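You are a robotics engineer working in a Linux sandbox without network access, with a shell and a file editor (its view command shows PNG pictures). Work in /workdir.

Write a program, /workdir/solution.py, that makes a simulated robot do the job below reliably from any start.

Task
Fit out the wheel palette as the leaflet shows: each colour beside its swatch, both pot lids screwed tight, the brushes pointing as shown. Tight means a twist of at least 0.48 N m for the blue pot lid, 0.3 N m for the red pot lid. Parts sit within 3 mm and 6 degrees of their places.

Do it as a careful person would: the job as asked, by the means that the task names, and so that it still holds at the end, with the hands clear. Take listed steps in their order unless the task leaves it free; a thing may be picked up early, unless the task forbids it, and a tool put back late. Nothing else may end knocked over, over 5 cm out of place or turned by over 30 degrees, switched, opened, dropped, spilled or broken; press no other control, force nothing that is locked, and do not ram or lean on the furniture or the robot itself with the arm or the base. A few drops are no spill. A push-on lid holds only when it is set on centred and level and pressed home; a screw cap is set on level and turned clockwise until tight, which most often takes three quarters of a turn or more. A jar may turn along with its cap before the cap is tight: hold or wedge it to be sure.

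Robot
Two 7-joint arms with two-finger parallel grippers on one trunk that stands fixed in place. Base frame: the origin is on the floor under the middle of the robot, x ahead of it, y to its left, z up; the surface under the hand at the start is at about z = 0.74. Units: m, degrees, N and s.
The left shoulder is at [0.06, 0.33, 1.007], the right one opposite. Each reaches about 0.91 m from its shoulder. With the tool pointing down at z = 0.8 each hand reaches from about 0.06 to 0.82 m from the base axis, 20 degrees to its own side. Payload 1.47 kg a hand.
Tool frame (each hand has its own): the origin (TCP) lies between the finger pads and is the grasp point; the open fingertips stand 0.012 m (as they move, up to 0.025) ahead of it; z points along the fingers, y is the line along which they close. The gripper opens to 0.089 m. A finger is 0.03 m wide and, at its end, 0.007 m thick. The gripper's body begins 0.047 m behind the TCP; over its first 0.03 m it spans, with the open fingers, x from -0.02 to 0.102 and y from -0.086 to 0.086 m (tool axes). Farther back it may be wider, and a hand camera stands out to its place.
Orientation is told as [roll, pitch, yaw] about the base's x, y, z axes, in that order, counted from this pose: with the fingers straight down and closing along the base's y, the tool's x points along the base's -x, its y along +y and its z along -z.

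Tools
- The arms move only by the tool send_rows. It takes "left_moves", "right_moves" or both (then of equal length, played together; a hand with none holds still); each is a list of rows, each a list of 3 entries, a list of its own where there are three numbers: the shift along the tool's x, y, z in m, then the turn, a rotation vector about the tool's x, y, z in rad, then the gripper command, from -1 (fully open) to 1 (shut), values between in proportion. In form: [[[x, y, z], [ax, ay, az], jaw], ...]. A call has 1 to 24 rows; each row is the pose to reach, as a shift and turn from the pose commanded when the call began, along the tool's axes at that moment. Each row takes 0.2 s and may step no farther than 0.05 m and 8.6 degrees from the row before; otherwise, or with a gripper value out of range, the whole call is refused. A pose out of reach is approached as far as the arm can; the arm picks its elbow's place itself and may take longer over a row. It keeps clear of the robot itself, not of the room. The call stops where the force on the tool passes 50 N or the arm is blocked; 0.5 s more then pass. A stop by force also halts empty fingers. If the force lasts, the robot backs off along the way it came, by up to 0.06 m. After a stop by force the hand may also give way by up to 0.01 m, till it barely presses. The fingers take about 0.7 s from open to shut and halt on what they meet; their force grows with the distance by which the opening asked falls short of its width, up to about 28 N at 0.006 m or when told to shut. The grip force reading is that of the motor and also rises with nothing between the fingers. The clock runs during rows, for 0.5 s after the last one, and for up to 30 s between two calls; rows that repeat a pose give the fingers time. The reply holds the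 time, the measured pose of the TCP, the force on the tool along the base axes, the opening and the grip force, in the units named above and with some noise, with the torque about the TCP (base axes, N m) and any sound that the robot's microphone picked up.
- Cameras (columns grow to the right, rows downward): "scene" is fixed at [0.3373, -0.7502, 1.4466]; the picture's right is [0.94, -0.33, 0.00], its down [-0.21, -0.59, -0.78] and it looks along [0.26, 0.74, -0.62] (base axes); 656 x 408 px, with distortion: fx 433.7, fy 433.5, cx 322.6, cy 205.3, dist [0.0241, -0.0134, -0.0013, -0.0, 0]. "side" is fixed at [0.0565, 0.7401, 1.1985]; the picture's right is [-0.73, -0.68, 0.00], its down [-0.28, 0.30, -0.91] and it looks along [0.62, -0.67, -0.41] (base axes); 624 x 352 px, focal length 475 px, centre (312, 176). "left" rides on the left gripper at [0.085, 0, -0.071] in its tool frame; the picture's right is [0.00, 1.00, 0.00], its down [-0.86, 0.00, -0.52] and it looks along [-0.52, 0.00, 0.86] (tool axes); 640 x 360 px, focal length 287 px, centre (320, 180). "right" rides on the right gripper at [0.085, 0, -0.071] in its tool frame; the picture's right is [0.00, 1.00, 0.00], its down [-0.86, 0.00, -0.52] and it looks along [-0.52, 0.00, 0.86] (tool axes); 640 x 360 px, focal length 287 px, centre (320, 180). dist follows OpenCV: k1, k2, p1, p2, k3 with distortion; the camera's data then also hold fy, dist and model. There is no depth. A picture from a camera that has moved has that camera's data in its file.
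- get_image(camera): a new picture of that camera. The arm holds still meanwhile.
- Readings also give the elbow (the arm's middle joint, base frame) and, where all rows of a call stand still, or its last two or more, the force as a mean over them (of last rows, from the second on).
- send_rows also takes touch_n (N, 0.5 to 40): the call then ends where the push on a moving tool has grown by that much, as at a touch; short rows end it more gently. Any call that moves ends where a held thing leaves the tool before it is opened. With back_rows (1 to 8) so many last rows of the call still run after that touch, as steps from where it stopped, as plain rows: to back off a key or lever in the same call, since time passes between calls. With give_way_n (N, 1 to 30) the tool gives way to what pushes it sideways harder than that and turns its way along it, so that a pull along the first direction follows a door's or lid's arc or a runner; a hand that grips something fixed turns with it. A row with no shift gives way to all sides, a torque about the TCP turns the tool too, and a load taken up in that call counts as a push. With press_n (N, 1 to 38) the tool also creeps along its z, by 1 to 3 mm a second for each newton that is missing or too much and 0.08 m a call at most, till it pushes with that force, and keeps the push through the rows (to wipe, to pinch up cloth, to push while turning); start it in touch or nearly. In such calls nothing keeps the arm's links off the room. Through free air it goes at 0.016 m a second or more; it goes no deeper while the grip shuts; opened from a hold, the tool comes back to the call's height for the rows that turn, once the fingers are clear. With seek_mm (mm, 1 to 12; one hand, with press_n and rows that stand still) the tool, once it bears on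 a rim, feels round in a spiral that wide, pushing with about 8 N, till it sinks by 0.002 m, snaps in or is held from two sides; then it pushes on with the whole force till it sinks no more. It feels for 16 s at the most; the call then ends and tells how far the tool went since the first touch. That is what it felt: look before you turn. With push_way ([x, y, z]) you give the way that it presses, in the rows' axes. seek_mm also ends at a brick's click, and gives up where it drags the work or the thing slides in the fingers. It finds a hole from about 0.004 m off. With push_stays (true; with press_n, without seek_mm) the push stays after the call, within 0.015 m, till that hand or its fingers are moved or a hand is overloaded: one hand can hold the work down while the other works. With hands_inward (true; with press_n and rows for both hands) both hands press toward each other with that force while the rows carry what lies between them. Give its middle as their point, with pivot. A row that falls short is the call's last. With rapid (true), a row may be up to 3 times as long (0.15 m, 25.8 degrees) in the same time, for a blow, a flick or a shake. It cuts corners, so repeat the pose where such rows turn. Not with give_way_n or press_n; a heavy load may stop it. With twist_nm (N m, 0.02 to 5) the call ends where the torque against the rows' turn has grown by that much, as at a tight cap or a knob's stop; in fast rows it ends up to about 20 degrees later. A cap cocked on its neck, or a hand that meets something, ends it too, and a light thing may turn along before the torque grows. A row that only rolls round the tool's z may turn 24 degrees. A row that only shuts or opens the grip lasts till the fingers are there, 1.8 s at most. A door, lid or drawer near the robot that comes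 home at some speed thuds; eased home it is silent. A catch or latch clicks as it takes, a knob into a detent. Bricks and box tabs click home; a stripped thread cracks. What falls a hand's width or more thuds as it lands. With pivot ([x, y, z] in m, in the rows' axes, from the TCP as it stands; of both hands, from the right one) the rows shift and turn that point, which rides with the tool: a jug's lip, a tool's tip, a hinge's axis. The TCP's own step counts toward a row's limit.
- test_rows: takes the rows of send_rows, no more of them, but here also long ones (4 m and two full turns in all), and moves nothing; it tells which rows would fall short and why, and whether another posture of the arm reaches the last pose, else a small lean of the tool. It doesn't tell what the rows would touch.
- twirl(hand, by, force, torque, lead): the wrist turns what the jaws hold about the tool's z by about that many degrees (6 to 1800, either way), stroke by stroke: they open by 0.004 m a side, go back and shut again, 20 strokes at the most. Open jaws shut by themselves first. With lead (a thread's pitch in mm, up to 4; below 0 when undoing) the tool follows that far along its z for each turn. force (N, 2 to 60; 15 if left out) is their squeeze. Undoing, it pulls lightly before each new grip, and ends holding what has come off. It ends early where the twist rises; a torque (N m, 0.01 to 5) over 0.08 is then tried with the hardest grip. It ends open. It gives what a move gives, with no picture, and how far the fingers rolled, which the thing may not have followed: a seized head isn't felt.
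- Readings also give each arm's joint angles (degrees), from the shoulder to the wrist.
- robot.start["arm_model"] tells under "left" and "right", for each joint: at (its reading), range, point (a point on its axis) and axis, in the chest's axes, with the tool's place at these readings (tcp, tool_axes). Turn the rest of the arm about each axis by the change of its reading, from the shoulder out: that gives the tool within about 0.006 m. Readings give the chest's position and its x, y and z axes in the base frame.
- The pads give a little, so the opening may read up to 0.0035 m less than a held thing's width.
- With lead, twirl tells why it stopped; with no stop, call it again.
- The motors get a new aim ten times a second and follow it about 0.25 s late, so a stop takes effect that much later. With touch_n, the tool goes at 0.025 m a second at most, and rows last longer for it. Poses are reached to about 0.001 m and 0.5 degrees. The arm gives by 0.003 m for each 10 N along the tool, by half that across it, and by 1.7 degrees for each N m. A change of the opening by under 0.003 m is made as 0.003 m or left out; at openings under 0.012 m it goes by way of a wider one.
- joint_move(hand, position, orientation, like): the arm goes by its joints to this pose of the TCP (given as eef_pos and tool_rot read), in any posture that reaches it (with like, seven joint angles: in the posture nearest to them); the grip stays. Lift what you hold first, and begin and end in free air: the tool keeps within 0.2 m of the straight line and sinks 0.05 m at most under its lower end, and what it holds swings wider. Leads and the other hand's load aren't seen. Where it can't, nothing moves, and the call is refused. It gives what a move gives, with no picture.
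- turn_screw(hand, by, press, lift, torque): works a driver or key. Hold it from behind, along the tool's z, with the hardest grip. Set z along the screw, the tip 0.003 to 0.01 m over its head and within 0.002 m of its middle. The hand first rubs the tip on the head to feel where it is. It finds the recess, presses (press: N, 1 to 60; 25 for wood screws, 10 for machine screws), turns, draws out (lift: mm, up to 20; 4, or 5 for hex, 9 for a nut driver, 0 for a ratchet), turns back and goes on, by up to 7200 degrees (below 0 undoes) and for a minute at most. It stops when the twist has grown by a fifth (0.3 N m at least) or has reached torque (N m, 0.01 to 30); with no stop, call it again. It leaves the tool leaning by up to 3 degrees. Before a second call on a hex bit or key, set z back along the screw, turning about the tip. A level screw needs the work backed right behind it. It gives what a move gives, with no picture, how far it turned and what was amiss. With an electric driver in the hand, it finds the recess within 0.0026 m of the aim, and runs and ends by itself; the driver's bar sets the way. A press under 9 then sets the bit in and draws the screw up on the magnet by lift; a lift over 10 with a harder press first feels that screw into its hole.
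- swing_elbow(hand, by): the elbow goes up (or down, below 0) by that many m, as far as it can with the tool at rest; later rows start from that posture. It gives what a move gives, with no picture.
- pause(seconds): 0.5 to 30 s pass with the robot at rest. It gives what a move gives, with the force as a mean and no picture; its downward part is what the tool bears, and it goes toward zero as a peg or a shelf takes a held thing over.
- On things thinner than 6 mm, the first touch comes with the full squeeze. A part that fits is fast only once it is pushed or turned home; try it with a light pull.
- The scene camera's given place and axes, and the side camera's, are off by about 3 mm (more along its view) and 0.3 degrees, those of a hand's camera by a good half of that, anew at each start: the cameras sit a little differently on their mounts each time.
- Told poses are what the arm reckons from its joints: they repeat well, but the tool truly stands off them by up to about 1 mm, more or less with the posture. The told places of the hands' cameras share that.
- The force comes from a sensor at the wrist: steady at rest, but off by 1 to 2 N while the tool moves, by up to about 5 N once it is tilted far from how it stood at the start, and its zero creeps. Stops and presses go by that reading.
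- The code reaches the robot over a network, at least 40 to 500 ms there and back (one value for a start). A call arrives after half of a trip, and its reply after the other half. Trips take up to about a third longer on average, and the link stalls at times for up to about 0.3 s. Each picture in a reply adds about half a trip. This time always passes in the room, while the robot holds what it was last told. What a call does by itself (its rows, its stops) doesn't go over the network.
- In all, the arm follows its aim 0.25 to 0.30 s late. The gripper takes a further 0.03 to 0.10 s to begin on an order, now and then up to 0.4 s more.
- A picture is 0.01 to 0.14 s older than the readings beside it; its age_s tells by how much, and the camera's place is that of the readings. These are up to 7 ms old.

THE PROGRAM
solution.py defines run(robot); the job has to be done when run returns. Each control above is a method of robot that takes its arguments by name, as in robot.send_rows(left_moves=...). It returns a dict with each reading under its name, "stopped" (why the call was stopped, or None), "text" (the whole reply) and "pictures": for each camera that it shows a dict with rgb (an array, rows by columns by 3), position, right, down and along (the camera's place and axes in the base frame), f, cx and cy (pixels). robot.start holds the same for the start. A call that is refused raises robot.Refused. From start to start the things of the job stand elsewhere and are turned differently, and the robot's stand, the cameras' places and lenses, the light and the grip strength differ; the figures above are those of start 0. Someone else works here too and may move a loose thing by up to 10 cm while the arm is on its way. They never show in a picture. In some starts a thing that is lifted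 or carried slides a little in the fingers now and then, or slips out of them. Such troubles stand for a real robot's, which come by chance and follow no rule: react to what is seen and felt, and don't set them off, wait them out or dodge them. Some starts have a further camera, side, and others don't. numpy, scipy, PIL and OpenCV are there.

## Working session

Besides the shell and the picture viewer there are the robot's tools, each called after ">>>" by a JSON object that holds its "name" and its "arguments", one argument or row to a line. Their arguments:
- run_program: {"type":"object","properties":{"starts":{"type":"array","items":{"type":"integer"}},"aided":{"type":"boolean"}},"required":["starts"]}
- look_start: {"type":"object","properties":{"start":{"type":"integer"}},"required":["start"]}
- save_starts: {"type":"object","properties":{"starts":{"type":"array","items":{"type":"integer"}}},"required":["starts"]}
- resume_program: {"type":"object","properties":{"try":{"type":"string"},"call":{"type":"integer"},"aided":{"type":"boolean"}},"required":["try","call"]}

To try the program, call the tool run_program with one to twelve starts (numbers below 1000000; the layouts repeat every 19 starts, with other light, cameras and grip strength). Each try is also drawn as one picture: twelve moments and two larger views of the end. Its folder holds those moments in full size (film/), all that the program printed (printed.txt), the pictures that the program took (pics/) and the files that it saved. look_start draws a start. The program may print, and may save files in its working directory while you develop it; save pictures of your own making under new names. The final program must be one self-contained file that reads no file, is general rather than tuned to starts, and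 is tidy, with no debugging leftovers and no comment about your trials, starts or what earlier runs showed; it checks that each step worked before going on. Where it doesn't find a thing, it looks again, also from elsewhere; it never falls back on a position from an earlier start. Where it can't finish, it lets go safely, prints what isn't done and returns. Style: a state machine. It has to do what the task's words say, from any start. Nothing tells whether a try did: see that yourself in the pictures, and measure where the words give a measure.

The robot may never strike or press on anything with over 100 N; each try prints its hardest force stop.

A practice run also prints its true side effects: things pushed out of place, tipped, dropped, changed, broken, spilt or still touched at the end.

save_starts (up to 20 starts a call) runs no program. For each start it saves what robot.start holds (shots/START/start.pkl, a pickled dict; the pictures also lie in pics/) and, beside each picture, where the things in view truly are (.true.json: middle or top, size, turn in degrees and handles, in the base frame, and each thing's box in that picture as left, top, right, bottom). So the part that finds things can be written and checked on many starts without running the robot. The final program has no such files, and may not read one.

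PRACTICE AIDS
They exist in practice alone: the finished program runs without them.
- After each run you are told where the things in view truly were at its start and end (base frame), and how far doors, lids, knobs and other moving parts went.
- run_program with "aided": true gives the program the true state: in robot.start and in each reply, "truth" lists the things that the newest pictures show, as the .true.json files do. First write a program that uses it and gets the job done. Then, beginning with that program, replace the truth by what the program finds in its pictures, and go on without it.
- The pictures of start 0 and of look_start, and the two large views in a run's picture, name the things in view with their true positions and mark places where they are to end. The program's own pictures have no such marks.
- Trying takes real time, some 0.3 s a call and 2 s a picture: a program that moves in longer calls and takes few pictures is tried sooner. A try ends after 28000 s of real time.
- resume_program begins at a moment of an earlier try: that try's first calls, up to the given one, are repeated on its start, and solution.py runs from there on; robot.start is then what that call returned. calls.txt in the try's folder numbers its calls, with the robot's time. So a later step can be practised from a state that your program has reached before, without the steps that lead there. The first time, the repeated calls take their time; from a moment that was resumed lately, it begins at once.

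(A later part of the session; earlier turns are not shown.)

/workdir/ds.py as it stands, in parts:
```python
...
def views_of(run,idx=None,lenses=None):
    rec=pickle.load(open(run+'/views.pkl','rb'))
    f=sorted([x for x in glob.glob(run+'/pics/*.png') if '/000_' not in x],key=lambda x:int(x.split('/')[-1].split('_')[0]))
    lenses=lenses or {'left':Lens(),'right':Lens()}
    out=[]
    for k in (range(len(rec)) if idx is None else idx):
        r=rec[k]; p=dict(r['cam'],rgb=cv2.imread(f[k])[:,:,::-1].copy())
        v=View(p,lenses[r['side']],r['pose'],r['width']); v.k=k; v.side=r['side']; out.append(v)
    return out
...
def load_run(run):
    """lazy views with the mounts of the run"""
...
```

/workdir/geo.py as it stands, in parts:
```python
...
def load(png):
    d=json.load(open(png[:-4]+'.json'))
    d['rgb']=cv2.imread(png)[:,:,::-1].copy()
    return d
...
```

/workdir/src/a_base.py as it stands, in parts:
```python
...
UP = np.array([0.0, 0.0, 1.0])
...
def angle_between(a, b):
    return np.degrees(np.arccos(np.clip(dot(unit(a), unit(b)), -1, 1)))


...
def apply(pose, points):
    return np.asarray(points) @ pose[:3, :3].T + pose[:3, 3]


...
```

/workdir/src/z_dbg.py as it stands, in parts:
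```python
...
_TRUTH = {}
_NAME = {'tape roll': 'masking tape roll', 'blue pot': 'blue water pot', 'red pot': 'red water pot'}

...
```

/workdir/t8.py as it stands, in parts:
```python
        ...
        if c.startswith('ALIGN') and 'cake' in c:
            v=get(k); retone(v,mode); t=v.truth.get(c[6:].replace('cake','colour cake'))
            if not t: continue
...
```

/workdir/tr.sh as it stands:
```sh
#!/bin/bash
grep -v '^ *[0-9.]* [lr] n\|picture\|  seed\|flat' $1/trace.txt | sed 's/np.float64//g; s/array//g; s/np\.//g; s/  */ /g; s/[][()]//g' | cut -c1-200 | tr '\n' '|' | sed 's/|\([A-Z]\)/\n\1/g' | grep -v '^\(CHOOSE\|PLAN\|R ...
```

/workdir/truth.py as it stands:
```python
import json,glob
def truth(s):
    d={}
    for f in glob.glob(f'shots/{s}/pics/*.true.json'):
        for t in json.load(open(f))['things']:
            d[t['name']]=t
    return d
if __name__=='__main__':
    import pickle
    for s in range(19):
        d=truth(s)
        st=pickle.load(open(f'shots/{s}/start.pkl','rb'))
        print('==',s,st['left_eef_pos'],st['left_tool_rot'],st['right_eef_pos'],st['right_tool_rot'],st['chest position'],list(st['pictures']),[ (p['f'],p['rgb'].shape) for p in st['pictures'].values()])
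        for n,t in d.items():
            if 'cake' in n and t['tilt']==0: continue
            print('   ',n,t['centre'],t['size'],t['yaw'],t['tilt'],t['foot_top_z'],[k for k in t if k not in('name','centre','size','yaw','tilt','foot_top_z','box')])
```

```bash
cd /workdir && awk '/^SEAT blue pot/{f=1} f{print; n++} n>14{exit}' runs/012_start0/trace.txt | cut -c1-420; echo; awk '/screw 480/{f=1} f{print; n++} n>7{exit}' runs/012_start0/trace.txt | cut -c1-420
```

```text
SEAT blue pot
    457.3 r n3 [0.6964, -0.0782, 0.8445] [0.1, 0.0, -70.9] miss [-0.1 -0.1 -0.4] 0.1 F[-0.7, -0.2, 0.0] M[0.03, -0.12, 0.01] w0.0404 16.8 st0.614 j6 68.1/68 j7 -91.0/-88 j5 8.0   
    459.2 r n2 [0.6964, -0.0781, 0.8146] [0.0, 0.0, -70.9] miss [-0.1  0.  -0.3] 0.0 F[-0.7, 0.0, 0.2] M[0.02, -0.11, 0.01] w0.0404 17.4 st0.611 j6 64.5/64 j7 -91.1/-88 j5 8.0 {'touch_n': 5.0}  
    461.2 r n9 [0.6973, -0.0784, 0.8116] [0.1, 0.0, -70.9] miss [ 0.8 -0.3 12.7] 0.1 F[-0.6, -0.1, 0.8] M[0.02, -0.1, 0.01] w0.0404 17.2 st0.611 j6 64.3/64 j7 -91.1/-88 j5 7.9 {'touch_n': 5.0} stopped in row 6 (right hand): the force on the tool changed by as much as was asked; the commanded pose now lies on the row's line, as far along as t 
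   gap 7.7
    478.6 r n3 [0.6976, -0.0781, 0.8087] [1.7, -0.1, -67.8] miss [ 1.1  0.  -2.9] 3.5 F[1.6, 2.9, 6.3] M[0.24, -0.33, 0.07] w0.0404 17.0 st0.604 j6 60.4/60 j7 -93.5/-91 j5 6.0 {'press_n': 8, 'seek_mm': 3, 'push_way': [3.557172451479885e-14, -1.801357231961618e-15, 0.9999999999989999]}  {'the right tool went since the first touch': [0.0004, 0.0, -0.0032]}
   seek gap 4.8 [1.1 0. ]
CARRY blue pot
    479.5 r n1 [0.6951, -0.0828, 0.837] [0.0, -0.2, -67.3] miss [-2.5 -4.7 -8.7] 1.8 F[-0.8, -0.4, -1.7] M[0.05, -0.12, 0.0] w0.0404 16.4 st0.610 j6 66.4/66 j7 -93.8/-91 j5 5.3   
SET_ASIDE blue pot
CARRY blue pot
    480.7 r n1 [0.6959, -0.082, 0.8468] [0.2, -0.2, -67.3] miss [0.8 0.8 1.8] 0.2 F[-0.6, -0.4, 0.0] M[0.07, -0.09, 0.0] w0.0404 16.2 st0.612 j6 67.3/67 j7 -93.7/-91 j5 5.2   
    483.3 r n9 [0.3943, -0.0605, 0.8453] [0.5, 0.2, -71.0] miss [0.7 0.8 0.4] 0.5 F[-0.5, -0.1, -0.1] M[0.02, -0.08, 0.0] w0.0404 17.7 st0.361 j6 40.9/41 j7 -70.2/-70 j5 0.1   
ALIGN blue pot
  picture 59 right

   screw 480 0.04
    685.6 r n1 [0.6953, -0.0791, 0.8249] [-0.1, -0.3, -130.2] miss [ 0.1 -0.3  0. ] 0.3 F[-0.8, -0.7, 0.7] M[0.13, -0.12, 0.01] w0.0568 0.0 st0.612 j6 66.0/66 j7 -31.4/-28 j5 6.9   
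    689.8 r n17 [0.6948, -0.0792, 0.8249] [-0.1, 0.0, -9.7] miss [-0.4 -0.4  0. ] 0.5 F[-0.5, -0.7, 0.6] M[0.12, -0.09, 0.01] w0.0568 0.1 st0.610 j6 65.7/65 j7 -143.7/-149 j5 -11.0   
    691.6 r n1 [0.6948, -0.0791, 0.8251] [-0.1, 0.0, -9.8] miss [-0.4 -0.3  0.2] 0.4 F[-1.0, -1.1, 2.5] M[0.13, -0.07, 0.01] w0.0468 27.1 st0.610 j6 65.8/65 j7 -143.6/-149 j5 -11.0   
    696.2 r n20 [0.6949, -0.0792, 0.8251] [-0.3, 0.3, -45.2] miss [-0.3 -0.4  0.2] 25.0 F[-1.2, -0.6, 0.4] M[0.14, -0.09, -0.02] w0.0468 27.7 st0.612 j6 66.1/66 j7 -110.6/-113 j5 -5.9 {'twist_nm': 0.1} stopped in row 14 (right hand): the torque grew by the amount asked; the commanded pose is now the measured one 
   screw 515 -0.03
    697.5 r n20 [0.6944, -0.0785, 0.8249] [-0.3, -0.1, -48.2] miss [-0.8  0.3  0. ] 57.0 F[-0.7, -0.8, 0.4] M[0.13, -0.14, 0.01] w0.0468 26.8 st0.611 j6 65.7/66 j7 -107.4/-110 j5 -5.8 {'twist_nm': 0.1} stopped in row 3 (right hand): the torque grew by the amount asked; the commanded pose is now the measured one 
   screw 518 0.0
```

```bash
cd /workdir && ./tr.sh runs/012_start3 300 | grep -v '^CHECK .*cake\|^APPROACH .*cake\|^ALIGN .*cake' | head -90 | cut -c1-300
```

```text
FIND_PALETTE |palette score 0.8401595950126648
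SURVEY |mat 0.1293070763349533 0.5585624780713596|calibrated 0.6550415560810824  0.62251813 -0.04885761 0.7620535  -89.94097804525812 -1.42450347, -0.5587617 , 0.86910473,  0.01436967, 0.05943895, -0.17847061, -2.42945357, -0.52910871, -1.28110314, -| found red pot  0.7285, -0.3397, 0.7706, 0, 0.55,
SEAT yellow cake| gap 1.0
SEAT orange cake| gap 2.1
SEAT red cake| gap 2.7
SEARCH pink cake| palette 0.6  0.7 -0.9 -0.07| is_at green cake 0.61  1.5 -2.2 -0.2 0.3| found pink cake 0.3688, 0.0376, 0.7481, 0, 0.74, False_
SEAT pink cake| gap 3.6| seek gap 0.1 -1.5 -1.8
SEAT purple cake| gap -0.1
SEAT blue cake| gap 3.0
SEAT green cake| gap 2.2
SEAT teal cake| gap 2.4
SEAT black cake| gap 2.7
SEAT grey cake| gap 2.6
SEAT brown cake| gap 2.8
SEAT beige cake| gap -0.8
APPROACH mixing cup| is_at mixing cup 0.64 -0.5 0.2 0.4 0.3| TRUTH sighted mixing cup 0.5 0.3 0.1 tilt 0 0 yaw 0.0 0.0| plan right True 0.0 0, 0
ALIGN mixing cup| held 0.48, -1.3, 0.2, -0.3, -0., -0., -0. 0.52,  0. , 0.3, -2. , -0. , -0.4, -0. | TRUTH held mixing cup -1.7 0.9 3.5 tilt 0 0 yaw 34.8 40.0| palette 0.8 -0.8 -1.2 -0.22
SEAT mixing cup| gap 4.2| seek gap 1.2 -1.4 -0. 
CHECK mixing cup| palette 0.75 -2. -1.9 0.07| is_at mixing cup 0.59  0.8 -0.3 0.3 0.2| TRUTH placed mixing cup -0.6 0.2 0.1 tilt 0 0 yaw 0.1 39.0
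APPROACH mixing cup| is_at mixing cup 0.54 0.4 0.3 0.4 0.9| TRUTH sighted mixing cup -1.8 0.6 5.1 tilt 0 0 yaw 0.1 39.0| plan left True 0.0 0, 0
ALIGN mixing cup| held 0.41, -1.7, 0.2, -0.3,  0., -0., -0. 0.54,  0.5, 0.2, -4.4,  0. , 0.3, -0. | TRUTH held mixing cup -0.1 0.7 0.4 tilt 0 0 yaw 0.4 38.0| palette 0.77 -2.8 -1.5 0.14
SEAT mixing cup| gap 0.4
CHECK mixing cup| palette 0.74 -2.5 -1.5 0.11| is_at mixing cup 0.58 -0.2 0.2 0.2 0.8| TRUTH placed mixing cup -0.2 0.7 0.1 tilt 0 0 yaw 0.2 38.0
APPROACH mixing cup| is_at mixing cup 0.54 -0.3 0.3 0.3 0.9| TRUTH sighted mixing cup -2.4 -0.5 5.1 tilt 0 0 yaw 0.2 38.0| plan left True 0.0 0, 0
ALIGN mixing cup| held 0.4,  0.1, 0.1, -0.1,  0., -0., -0. 0.54,  2.5, 0.2, -4.4,  0. , 0.1, -0. | TRUTH held mixing cup -0.3 0.7 0.2 tilt 0 0 yaw 0.1 38.0| palette 0.76 -3.2 -1.4 0.12
SEAT mixing cup| gap 0.6
CHECK mixing cup| palette 0.74 -2.9 -1.3 0.15| is_at mixing cup 0.57 0. 0.2 0.3 0.8| TRUTH placed mixing cup -0.5 0.9 0.1 tilt 0 0 yaw 0.2 38.0
APPROACH mixing cup| is_at mixing cup 0.54 -0.1 0.3 0.3 1.0| TRUTH sighted mixing cup -2.5 -0.5 5.1 tilt 0 0 yaw 0.2 38.0| plan left True 0.0 0, 0
ALIGN mixing cup| held 0.48,  0.7, 0.2, -0.1,  0., -0., 0. 0.57,  2.7, 0.2, -3.8, -0. , 0.4, 0. | TRUTH held mixing cup -1.1 -0.5 4.6 tilt 0 0 yaw 0.1 38.0| palette 0.77 -3.2 -1.3 0.18
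SEAT mixing cup| gap 4.5| seek gap 3.6 -8.4 -4.1
SET_ASIDE mixing cup
ALIGN mixing cup| held 0.46, 0. , 0. , 0.2, -0., -0., 0. 0.6,  1.6, 0.1, -3. , -0. , 0.7, 0. | TRUTH held mixing cup 0. 0.9 0.4 tilt 1 1 yaw 89.8 37.0
SEAT mixing cup| gap 0.5
APPROACH mixing cup| is_at mixing cup 0.61 -0.7 0.1 0.3 1.6| TRUTH sighted mixing cup -0.5 1.4 0.1 tilt 0 0 yaw 0.0 38.0| plan left True 0.0 0, 0
ALIGN mixing cup| held 0.51, 0. , 0.2, 0. ,  0., 0., -0. 0.6, -0.6, 0.2, 0.7,  0. , 1.1, -0. | TRUTH held mixing cup -0. 0.9 0.7 tilt 0 0 yaw 80.1 28.0| palette 0.12 -0.5 -0.9 0.11
FIND_PALETTE mixing cup|palette score 0.46319666504859924
ALIGN mixing cup| held 0.53, -0.4, 0.2, 0.1,  0., 0., -0. 0.6, -2.5, 0.1, 3.6,  0. , -0.6, -0. | TRUTH held mixing cup  0.4 1. -0.1 tilt 0 0 yaw 79.9 31.0| palette 0.78  0.8 -0.8 -0.47
SEAT mixing cup| gap 0.5
CHECK mixing cup| palette 0.71  0.9 -0.7 -0.51| is_at mixing cup 0.56 0.2 0. 0.3 0.9| TRUTH placed mixing cup -0.2 1. 0.1 tilt 0 0 yaw 1.5 36.0
APPROACH blue pot| is_at blue pot 0.73 0.4 0.1 0.2 0.8| TRUTH sighted blue pot 0.2 0.3 0.6 tilt 0 0 yaw 89.7 0.0| plan right True 0.0 0, 0
ALIGN blue pot| held 0.68,  0.4, 0.2, -0.2, -0. , -0. , 0.4 0.72,  0.6, 0.3, -0.3, -0. , -0.3, 0.1| TRUTH held blue pot  0.6 -0.2 0.2 tilt 0 0 yaw 2.3 2.0| palette 0.91  0.2 -0.5 -0.09
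SEAT blue pot| gap 6.9| seek gap 2.8 -3.6 -4. 
CHECK blue pot| palette 0.69 -2.1 -0.1 -0.07| is_at blue pot 0.26 -0. -1.3 0.  0.4
SEARCH blue pot| is_at pink cake 0.74 -1.1 -1.4 0.1 0.5| is_at red cake 0.66 -0.4 -2.5 -0.4 0.3| is_at orange cake 0.52 -0.7 -1.4 -0.2 0.4| is_at yellow cake 0.89  0.3 -2.8 -0.2 0.3| is_at teal cake 0.65  0.6 0.3 -0.1 0.4| is_at blue cake 0.76 -0.3 0.3 -0.  0.4| is_at purple cake 0.8 -0.7 -0.4 0.1 0
APPROACH blue pot| is_at blue pot 0.43 -0.5 -0.2 0.1 0.5| TRUTH sighted blue pot -0.9 0.2 4.6 tilt 0 10 yaw 0.7 1.0| plan right True 0.0 0, 0
ALIGN blue pot| held 0.34,  1.1, 0.1, -0. , -0. , -0. , 0.9 0.62,  6.3, 0.2, -7. ,  0.1, 10.5, -1.3| TRUTH held blue pot  1.9 -5.1 -3.1 tilt 11 10 yaw 1.2 2.0| palette 0.66 -2.3 0.1 -0.1
ALIGN blue pot| held 0.62,  0.6, -0. , -0.4,  0. , -0. , 0.6 0.57, -5.2, 0. , 1.9,  0. , -0.8, -0. | TRUTH held blue pot  3.2 -5.6 -2.4 tilt 0 3 yaw 2.5 4.0| palette 0.61 -2. 0.1 -0.12
SEAT blue pot| gap 6.7| seek gap 3.7 4.1 2.4
SET_ASIDE blue pot
ALIGN blue pot| held 0.49,  1.5, -0.1, 0.1, -0. , 0. , 0.8 0.57, 0.7, 0. , 1.4,  0.1, 8.1, -1. | TRUTH held blue pot  3.3 -7.4 -3.2 tilt 0 7 yaw 0.4 0.0
SEAT blue pot| gap -0.7
APPROACH blue pot| is_at blue pot 0.21 -0.3 0.1 0.1 2.7
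SEARCH blue pot| is_at teal cake 0.53  0.5 -0.3 0.  0.7| is_at tape roll 0.67 -0. 0.3 0.3 0.3| found blue pot  0.3892, -0.1222, 0.7626, 0, 0.56, False_
APPROACH blue pot| is_at blue pot 0.78  1.2 -0.4 -0.6 0.6| TRUTH sighted blue pot -0.3 -0.3 0.6 tilt 0 0 yaw 88.9 89.0| plan right True 0.1 0, 0
ALIGN blue pot| held 0.66, 0.3, 0.2, 0.1, -0. , 0. , 0.4 0.67, 0.1, 0.2, 0.3, -0. , 0.2, 0.5| TRUTH held blue pot -0.1 -0. -0.5 tilt 0 1 yaw 2.3 3.0| palette 0.75  0.6 -0.5 -0.03
SEAT blue pot| gap 8.0| seek gap -1.2 -1. -2.5
CHECK blue pot| palette 0.59 -0.4 -0.3 0.07| is_at blue pot 0.74 -0. -1.8 0.2 0.5| TRUTH placed blue pot 0.8 3.1 0.6 tilt 0 0 yaw 2.1 3.0
APPROACH red pot| is_at red pot 0.78  0.5 -0. -0.5 0.7| plan right True 0.1 0, 0
ALIGN red pot| held 0.65, 0. , 0.3, 0.2, -0., -0., 0. 0.65, -0.1, 0.2, 0.3, -0. , -0.1, 0.1| palette 0.73  1.2 -1.2 -0.33
SEAT red pot| gap 7.8| seek gap -2.8 -1.8 -1.4
CHECK red pot| palette 0.67  0.9 -1.2 -0.27| is_at red pot 0.74 -1.4 0. -0.3 0.5
APPROACH blue lid| is_at blue lid 0.77 0.6 0.4 0.3 1.5| plan right True 1.5 0, 0
ALIGN blue lid| held 0.56,  0.1, 0.2, -0.3, -0., 0., -0. 0.77, -0. , 0. , -0.2, -0. , 1.9, 0. | palette 0.79 -0.8 -0.3 0.07
SEAT blue lid| gap 4.2| seek gap 0.3 -2. -4.4
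CHECK blue lid| palette 0.72 -0.2 -0.1 0.08| is_at blue lid 0.3  0. -1.2 0.2 0.5
SEARCH blue lid| is_at pink cake 0.76  0.1 -1.8 0.1 0.6| is_at red cake 0.65  0.7 -1.8 -0.3 0.4| is_at orange cake 0.51  0.1 -1.3 -0.3 0.5| is_at yellow cake 0.87  0.5 -2.9 -0.2 0.4| is_at teal cake 0.71  0.7 -0.2 -0.2 0.4| is_at blue cake 0.74 -0. -0.3 -0.  0.5| is_at purple cake 0.78 -0.2 -1.5 0. 
SEARCH blue pot| is_at pink cake 0.61  0.2 -1.1 -0.  0.4| is_at red cake 0.47  1.1 -0.9 -0.1 0.8| is_at orange cake 0.37  0.1 -1. 0.2 0.3| is_at yellow cake 0.57  1.2 -2.2 -0.3 0.1| is_at green cake 0.67  1. 0.4 -0.1 0.3| is_at teal cake 0.69  0.9 -0.6 -0.  0.4| is_at blue cake 0.73  0.3 -0.9 0.2 0.
SEARCH blue pot| is_at pink cake 0.74 -0.7 -2.4 -0.1 0.5| is_at red cake 0.38  0.4 -0.7 -0.1 0.5| is_at orange cake 0.59  0.2 -2.5 -0.5 0.3| is_at yellow cake 0.3 1.5 0.6 0.1 0.3| is_at green cake 0.78  1.1 -0.5 -0.1 0.6| is_at teal cake 0.71  0.6 -0.5 -0.2 0.5| is_at blue cake 0.74  0. -0.8 0.  0.3
SEARCH yellow cake| palette 0.79 -0.6 -1.4 -0.44| is_at pink cake 0.82 -0.6 -1.1 0.1 0.2| is_at red cake 0.55 -1. -1.2 -0.6 0.7| is_at orange cake 0.62 -0.8 -2.5 -0.3 0.6| is_at green cake 0.76  0.5 -0.8 -0.1 0.3| is_at teal cake 0.69  0.1 -1. -0.1 0.3| is_at blue cake 0.77 -0.3 -0.1 -0.  0.3| is_at
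SEARCH yellow cake| palette 0.78 -0.8 -1.4 -0.45| is_at pink cake 0.82 -0.8 -1. 0.  0.2| is_at red cake 0.61 -1.3 -0.7 -0.4 0.7| is_at orange cake 0.58 -0.8 -2.3 -0.1 0.6| is_at green cake 0.76  0.3 -0.9 -0.1 0.2| is_at teal cake 0.7  0.3 0.3 -0.1 0.2| is_at blue cake 0.72 -0.4 -0.2 -0.  0.3| is_at 
SEARCH yellow cake| palette 0.78 -0.6 -1.4 -0.43| is_at pink cake 0.81 -0.6 -1.1 0.  0.3| is_at red cake 0.55 -1. -1. -0.6 0.7| is_at orange cake 0.6 -0.9 -2.5 -0.3 0.7| is_at green cake 0.76  0.6 -0.7 -0.1 0.2| is_at teal cake 0.66  0.2 -0.4 -0.1 0.3| is_at blue cake 0.7 -0.3 -0.1 -0.  0.4| is_at p
SEARCH yellow cake| palette 0.78 -0.8 -1.4 -0.44| is_at pink cake 0.82 -0.6 -1.1 0.  0.3| is_at red cake 0.58 -1.2 -1. -0.6 0.7| is_at orange cake 0.61 -0.9 -2.4 -0.2 0.6| is_at green cake 0.76  0.4 -0.8 -0.1 0.2| is_at teal cake 0.65  0.3 0.2 -0.1 0.3| is_at blue cake 0.76 -0.5 -0.2 -0.  0.4| is_at
SEARCH yellow cake| palette 0.77 -0.7 -1.4 -0.44| is_at pink cake 0.79 -0.7 -1.1 0.1 0.3| is_at red cake 0.58 -0.4 -1.5 -0.4 0.7| is_at orange cake 0.5 -0.7 -2.4 -0.1 0.6| is_at green cake 0.74  0.4 -0.8 -0.1 0.3| is_at teal cake 0.69  0.4 0.3 -0.  0.2| is_at blue cake 0.77 -0.4 -0.1 -0.  0.4| is_at
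SEARCH yellow cake| palette 0.79 -0.8 -1.5 -0.45| is_at pink cake 0.8 -0.8 -1.3 0.  0.3| is_at red cake 0.61 -1.4 -1. -0.5 0.7| is_at orange cake 0.58 -0.7 -2.3 -0.2 0.6| is_at green cake 0.76  0.4 -1. -0.1 0.3| is_at teal cake 0.72  0.2 -0. -0.1 0.2| is_at blue cake 0.78 -0.5 -0.2 -0.  0.4| is_at p
SEARCH yellow cake| palette 0.78 -0.5 -1.3 -0.46| is_at pink cake 0.81 -0.5 -1. 0.  0.2| is_at red cake 0.54 -0.8 -1.2 -0.7 0.7| is_at orange cake 0.54 -0.3 -2.3 -0.2 0.6| is_at green cake 0.71  0.8 -0.5 -0.2 0.3| is_at teal cake 0.69  0.5 -0.4 -0.1 0.2| is_at blue cake 0.76 -0.2 -0.4 -0.1 0.3| is_a
SEARCH yellow cake| palette 0.78 -0.6 -1.5 -0.45| is_at pink cake 0.8 -0.6 -1.2 0.1 0.2| is_at red cake 0.48 -0.3 -1.3 -0.4 0.7| is_at orange cake 0.57 -0.6 -2.5 -0.3 0.6| is_at green cake 0.75  0.6 -0.7 -0.2 0.3| is_at teal cake 0.71  0.5 0.1 -0.1 0.2| is_at blue cake 0.73 -0.3 -0. -0.  0.4| is_at 
SEARCH yellow cake| palette 0.78 -0.8 -1.3 -0.43| is_at pink cake 0.8 -0.8 -1. 0.  0.3| is_at red cake 0.58 -1. -1.4 -0.6 0.7| is_at orange cake 0.34 -0.6 -1.3 -0.2 0.6| is_at green cake 0.76  0.3 -0.6 -0.1 0.3| is_at teal cake 0.67  0.3 0.4 -0.  0.2| is_at blue cake 0.76 -0.5 -0.1 -0.  0.4| is_at p
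SEARCH yellow cake| palette 0.78 -0.7 -1.3 -0.41| is_at pink cake 0.81 -0.6 -1.1 0.  0.2| is_at red cake 0.49 -0.7 -1. -0.5 0.7| is_at orange cake 0.62 -0.7 -2.4 -0.3 0.7| is_at green cake 0.8  0.2 -0.8 -0.1 0.2| is_at teal cake 0.67  0.3 0.3 -0.  0.2| is_at blue cake 0.75 -0.5 -0. -0.  0.4| is_at p
SEARCH yellow cake| palette 0.79 -0.7 -1.5 -0.44| is_at pink cake 0.82 -0.7 -1.2 -0.  0.2| is_at red cake 0.49 -1. -1.2 -0.5 0.8| is_at orange cake 0.55 -0.5 -2.4 -0.1 0.6| is_at green cake 0.78  0.1 -1.3 -0.1 0.3| is_at teal cake 0.68  0.2 0.1 -0.1 0.2| is_at blue cake 0.75 -0.6 -0.1 -0.  0.3| is_a
SEARCH black cake| palette 0.78 -0.6 -1.6 -0.46| is_at pink cake 0.8 -0.6 -0.9 0.1 0.2| is_at red cake 0.55 -1.6 -0.1 -0.  0.6| is_at orange cake 0.52 -0.4 -2.3 -0.1 0.6| is_at yellow cake 0.47  0.4 0.3 -0.1 0.5| is_at green cake 0.72  0.7 -0.5 -0.1 0.3| is_at teal cake 0.69  0.4 0.1 -0.1 0.3| is_at
SEARCH black cake| palette 0.79 -0.7 -1.3 -0.41| is_at pink cake 0.81 -0.6 -0.9 0.  0.2| is_at red cake 0.67 -1.6 -0.3 -0.1 0.6| is_at orange cake 0.59 -1.1 -1.5 -0.4 0.6| is_at yellow cake 0.5  0. 0.6 -0.3 0.5| is_at green cake 0.77  0.3 -0.9 -0.1 0.2| is_at teal cake 0.67  0.1 0.1 -0.1 0.3| is_at 
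SEARCH black cake| palette 0.79 -0.9 -1.5 -0.44| is_at pink cake 0.81 -0.9 -1. 0.1 0.1| is_at red cake 0.72 -2.1 -0.7 -0.2 0.5| is_at orange cake 0.67 -1.2 -2. -0.6 0.6| is_at yellow cake 0.52  0.2 0.1 -0.3 0.5| is_at green cake 0.71  0.2 -0.3 -0.  0.2| is_at teal cake 0.68 -0. 0.1 -0.  0.3| is_at b
SEARCH black cake| palette 0.78 -0.7 -1.4 -0.44| is_at pink cake 0.81 -0.5 -0.9 0.  0.2| is_at red cake 0.72 -1.9 -0.3 -0.2 0.6| is_at orange cake 0.55 -0.5 -2. -0.3 0.6| is_at yellow cake 0.49  0.2 0.4 -0.2 0.5| is_at green cake 0.74  0.5 -0.3 -0.1 0.2| is_at teal cake 0.69  0.2 0.3 -0.  0.3| is_at
SEARCH black cake| palette 0.79 -0.9 -1.3 -0.44| is_at pink cake 0.8 -0.8 -0.8 0.1 0.2| is_at red cake 0.48 -0.9 -0.1 -0.  0.6| is_at orange cake 0.41 -0.9 -1. -0.1 0.6| is_at yellow cake 0.47  0.3 -0.1 -0.1 0.5| is_at green cake 0.74  0.2 -1. -0.1 0.2| is_at teal cake 0.74 -0.1 0.4 -0.  0.3| is_at 
SEARCH black cake| palette 0.79 -0.9 -1.3 -0.43| is_at pink cake 0.82 -0.7 -0.9 0.  0.2| is_at red cake 0.67 -1.6 -0.1 -0.2 0.6| is_at orange cake 0.58 -1.5 -1.4 -0.5 0.7| is_at yellow cake 0.49  0.3 -0.1 -0.1 0.5| is_at green cake 0.7  0.4 -0.4 -0.1 0.3| is_at teal cake 0.7 -0. 0.3 -0.  0.3| is_at 
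SEARCH black cake| palette 0.79 -0.7 -1.3 -0.45| is_at pink cake 0.79 -0.7 -0.8 0.  0.1| is_at red cake 0.54 -1.4 -0.3 -0.1 0.6| is_at orange cake 0.54 -1.5 -1.3 -0.3 0.6| is_at yellow cake 0.51 -0.4 0.5 -0.3 0.5| is_at green cake 0.72  0.4 -0.5 -0.1 0.3| is_at teal cake 0.69  0. 0.3 -0.  0.4| is_at
SEARCH black cake| palette 0.79 -0.6 -1.3 -0.46| is_at pink cake 0.8 -0.4 -0.9 0.  0.2| is_at red cake 0.64 -1.8 -0.1 -0.1 0.6| is_at orange cake 0.39 -1.1 -0.7 -0.1 0.7| is_at yellow cake 0.5  0.2 0.9 -0.2 0.5| is_at green cake 0.79  0.5 -0.7 -0.1 0.3| is_at teal cake 0.7  0.2 0.4 -0.  0.3| is_at b
SEARCH black cake| palette 0.79 -0.7 -1.3 -0.43| is_at pink cake 0.79 -0.5 -0.9 0.  0.1| is_at red cake 0.59 -1.7 -0.4 -0.2 0.5| is_at orange cake 0.5 -1.2 -0.7 -0.1 0.6| is_at yellow cake 0.51  0.1 0.4 -0.3 0.5| is_at green cake 0.79  0.4 -0.7 -0.1 0.2| is_at teal cake 0.7  0.1 0.4 -0.  0.4| is_at 
SEARCH black cake| palette 0.78 -0.6 -1.4 -0.42| is_at pink cake 0.79 -0.6 -0.9 0.1 0.2| is_at red cake 0.57 -1.8 -0.2 -0.1 0.5| is_at orange cake 0.52 -1.6 -1.4 -0.4 0.6| is_at yellow cake 0.51  0.5 0. -0.1 0.5| is_at green cake 0.74  0.4 -0.9 -0.1 0.3| is_at teal cake 0.73  0.1 0.2 -0.1 0.4| is_at
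APPROACH red lid| is_at red lid 0.72  0.6 -0.2 -0.1 0.7| plan right True 1.5 0, 0
```

```bash
cd /workdir && for r in runs/012_start0 runs/012_start3; do awk '/^CARRY/{n=$0; getline; match($0,/w0[.0-9]* [.0-9]*/); print n, substr($0,RSTART,RLENGTH)}' $r/trace.txt | sort -u | tr '\n' ';' | sed 's/CARRY //g'; echo; done; grep -o 'w 0.04[0-9]* [0-9.]*' runs/005_start0/printed.txt | sort | uniq -c | sort -k3 | head -40 | tr '\n' ';'; awk '/^SCREW blue lid/{f=1} /^CHECK/{f=0} f' runs/012_start0/trace.txt | grep screw | tr '\n' ' ' | sed 's/   screw//g' | cut -c1-1500
```

```text
beige cake w0.0296 27.1;black brush w0.0096 14.3;black cake w0.03 27.0;black cake w0.03 27.2;blue cake w0.0292 27.4;blue cake w0.0292 27.7;blue lid w0.0468 26.9;blue pot w0.0404 16.2;blue pot w0.0404 16.4;blue pot w0.0404 16.8;blue pot w0.0408 21.8;brown cake w0.0296 27.5;green cake w0.0296 27.0;grey cake w0.0296 27.1;mixing cup w0.0536 27.5;orange cake w0.0292 26.8;pink cake w0.03 27.2;purple cake w0.0292 26.6;red brush w0.0096 14.1;red brush w0.0096 14.4;red cake w0.0296 27.6;red lid w0.0468 27.2;red pot w0.0408 21.4;tape roll w0.0416 27.5;teal cake w0.0296 26.8;teal cake w0.0296 27.3;yellow cake w0.0296 26.6;
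beige cake w0.0295 16.5;black cake w0.0295 16.5;black cake w0.0295 16.8;blue cake w0.03 16.7;blue cake w0.03 17.1;blue lid w0.0468 17.6;blue pot w0.0396 16.5;blue pot w0.0396 16.9;blue pot w0.04 16.8;blue pot w0.0404 16.1;brown cake w0.0293 16.4;green cake w0.0295 16.3;grey cake w0.03 16.0;mixing cup w0.0528 16.5;mixing cup w0.0528 16.6;mixing cup w0.0528 16.7;mixing cup w0.0528 16.8;mixing cup w0.0528 16.9;mixing cup w0.0532 16.9;mixing cup w0.0536 15.6;mixing cup w0.054 16.7;orange cake w0.0295 16.6;pink cake w0.0293 16.6;purple cake w0.03 16.9;red cake w0.03 17.0;red lid w0.0468 16.3;red pot w0.0404 16.9;teal cake w0.0295 16.9;yellow cake w0.0295 16.4;
      1 w 0.0408 27.3;      1 w 0.0408 27.8;      1 w 0.0408 27.9;      1 w 0.0408 28.0;      1 w 0.0408 28.1;      1 w 0.0408 28.2;      1 w 0.0408 28.5;      1 w 0.0468 27.3;      1 w 0.0468 27.7;      2 w 0.0468 27.8;      1 w 0.0468 27.9;      1 w 0.0468 28.3; 60 0.03  120 0.05  180 0.02  240 0.04  300 0.04  360 0.05  420 0.04  480 0.04  515 -0.03  518 0.0  520 -0.01  523 -0.01  525 0.0  526 0.0  527 -0.01  529 0.0  530 0.0  531 -0.01  532 0.0  532 0.0  534 0.0  535 0.0  536 -0.01  538 -0.01  539 0.02  539 0.01  540 0.0  541 -0.01  543 0.03  544 0.03  545 0.09  545 0.03  546 0.05  546 0.01  547 0.01  547 0.02  548 0.02  550 0.03  550 0.01  552 0.04  552 0.09  552 0.12  555 1.08 
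```

```bash
cd /workdir && ./tr.sh runs/012_start3 900 | grep 'SCREW' | cut -c1-900 | head -4; python3 - <<'EOF'
from ds import *
NAME={'tape roll':'masking tape roll','blue pot':'blue water pot'}
for run in ('runs/012_start3',):
    rec=pickle.load(open(run+'/views.pkl','rb'))
    get,ctx,L=load_run(run)
    for k,c in ctx.items():
        if c.startswith('ALIGN'):
            n=c[6:]; t=rec[k]['truth'].get(NAME.get(n,n.replace('cake','colour cake')))
            if t: print(k,n,np.round(apply(np.linalg.inv(rec[k]['pose']),t['centre'])*1e3,1),t['tilt'],round(angle_between(rec[k]['pose'][:3,2],-UP)))
import pickle
st=pickle.load(open('shots/3/start.pkl','rb')); print(st['text'][:600])
EOF
```

```text
SCREW red lid| screw 60 0.05| screw 120 0.04| screw 180 0.05| screw 240 0.05| screw 300 0.04| screw 360 0.04| screw 420 0.04| screw 480 0.04| screw 520 -0.0| screw 522 -0.02| screw 526 0.01| screw 528 -0.0| screw 530 -0.0| screw 532 -0.0| screw 534 -0.01| screw 536 -0.0| screw 538 -0.0| screw 540 -0.0| screw 543 -0.0| screw 545 -0.03| screw 547 -0.0| screw 549 -0.01| screw 551 -0.0| screw 553 -0.01| screw 555 -0.01| screw 558 -0.02| screw 560 -0.0| screw 562 -0.02| screw 564 -0.02| screw 566 -0.0| screw 568 -0.0| screw 570 0.01| screw 572 -0.0| screw 574 -0.02| screw 576 -0.0| screw 578 -0.0| screw 581 0.01| screw 582 0.02| screw 584 -0.0| screw 586 -0.02| screw 588 -0.0| screw 590 -0.01| screw 592 -0.0| screw 594 -0.01| screw 596 -0.01| screw 598 0.14| screw 601 0.02| screw 602 0.01| screw 602 -0.02| screw 605 -0.0| screw 606 -0.02| screw 609 -0.01| screw 611 -0.01| screw 613 -0.02| scr
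16 yellow cake [-1.7  0.  26.4] 0 5
19 orange cake [-2.9  0.3 27.7] 1 10
22 red cake [-2.6  0.  26.9] 0 10
28 pink cake [ 0.5  0.8 25.1] 0 0
31 purple cake [ 0.8 -0.9 24.7] 0 0
34 blue cake [ 0.6 -0.5 24.9] 0 0
35 blue cake [ 0.4 -0.1 25. ] 1 1
38 green cake [-0.7  0.1 23.6] 0 0
41 teal cake [ 0.9 -0.3 25. ] 0 0
42 teal cake [ 0.7 -0.2 24.7] 1 1
45 black cake [ 0.5  0.  25.2] 1 0
46 black cake [ 0.2 -0.5 24.3] 1 1
49 grey cake [ 0.2 -0.5 24.4] 0 0
52 brown cake [ 0.5  0.1 24.6] 0 0
55 beige cake [ 0.7 -1.1 25.5] 0 0
58 mixing cup [ 0.1  0.9 23.4] 0 0
61 mixing cup [-1.  -0.3 25.1] 0 0
64 mixing cup [-2.2 -0.4 25.6] 0 0
67 mixing cup [-1.7 -0.4 25.2] 0 0
68 mixing cup [-1.6 -0.3 24. ] 1 0
70 mixing cup [ 0.7 -0.5 20.9] 0 0
72 mixing cup [ 1.4  0.  20. ] 0 0
75 blue pot [-0.3 -0.2 19. ] 0 0
80 blue pot [-0.2  0.9 22.9] 10 0
81 blue pot [-0.3  0.  22.9] 3 11
82 blue pot [-0.3  0.3 22. ] 7 11
87 blue pot [-0.4  0.3 18.8] 1 0
time_s: 0.0
left_eef_pos: [0.425, 0.1821, 1.0585]
left_tool_rot: [0.0, 0.1, 0.0]
left_ft_force: [0.0, 0.0, 0.0]
left_moment: [0.0, 0.0, 0.0]
left_width: 0.0888
left_finger_force: 0.0
left_joint angles: [39.0, -17.2, -14.5, 118.8, -4.3, 77.9, -154.0]
left_elbow: [0.0389, 0.3639, 1.3021]
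right_eef_pos: [0.437, -0.1522, 1.0593]
right_tool_rot: [0.0, -0.1, 0.0]
right_ft_force: [0.0, 0.0, 0.0]
right_moment: [0.0, 0.0, 0.0]
right_width: 0.0888
right_finger_force: 0.1
right_joint angles: [86.2, -21.4, -51.2, 114.1, -16.9, 80.1, -140.0]
right_elbow: [0.096, -0.4089, 1.2921]
chest position: [0.0001, 0.
```

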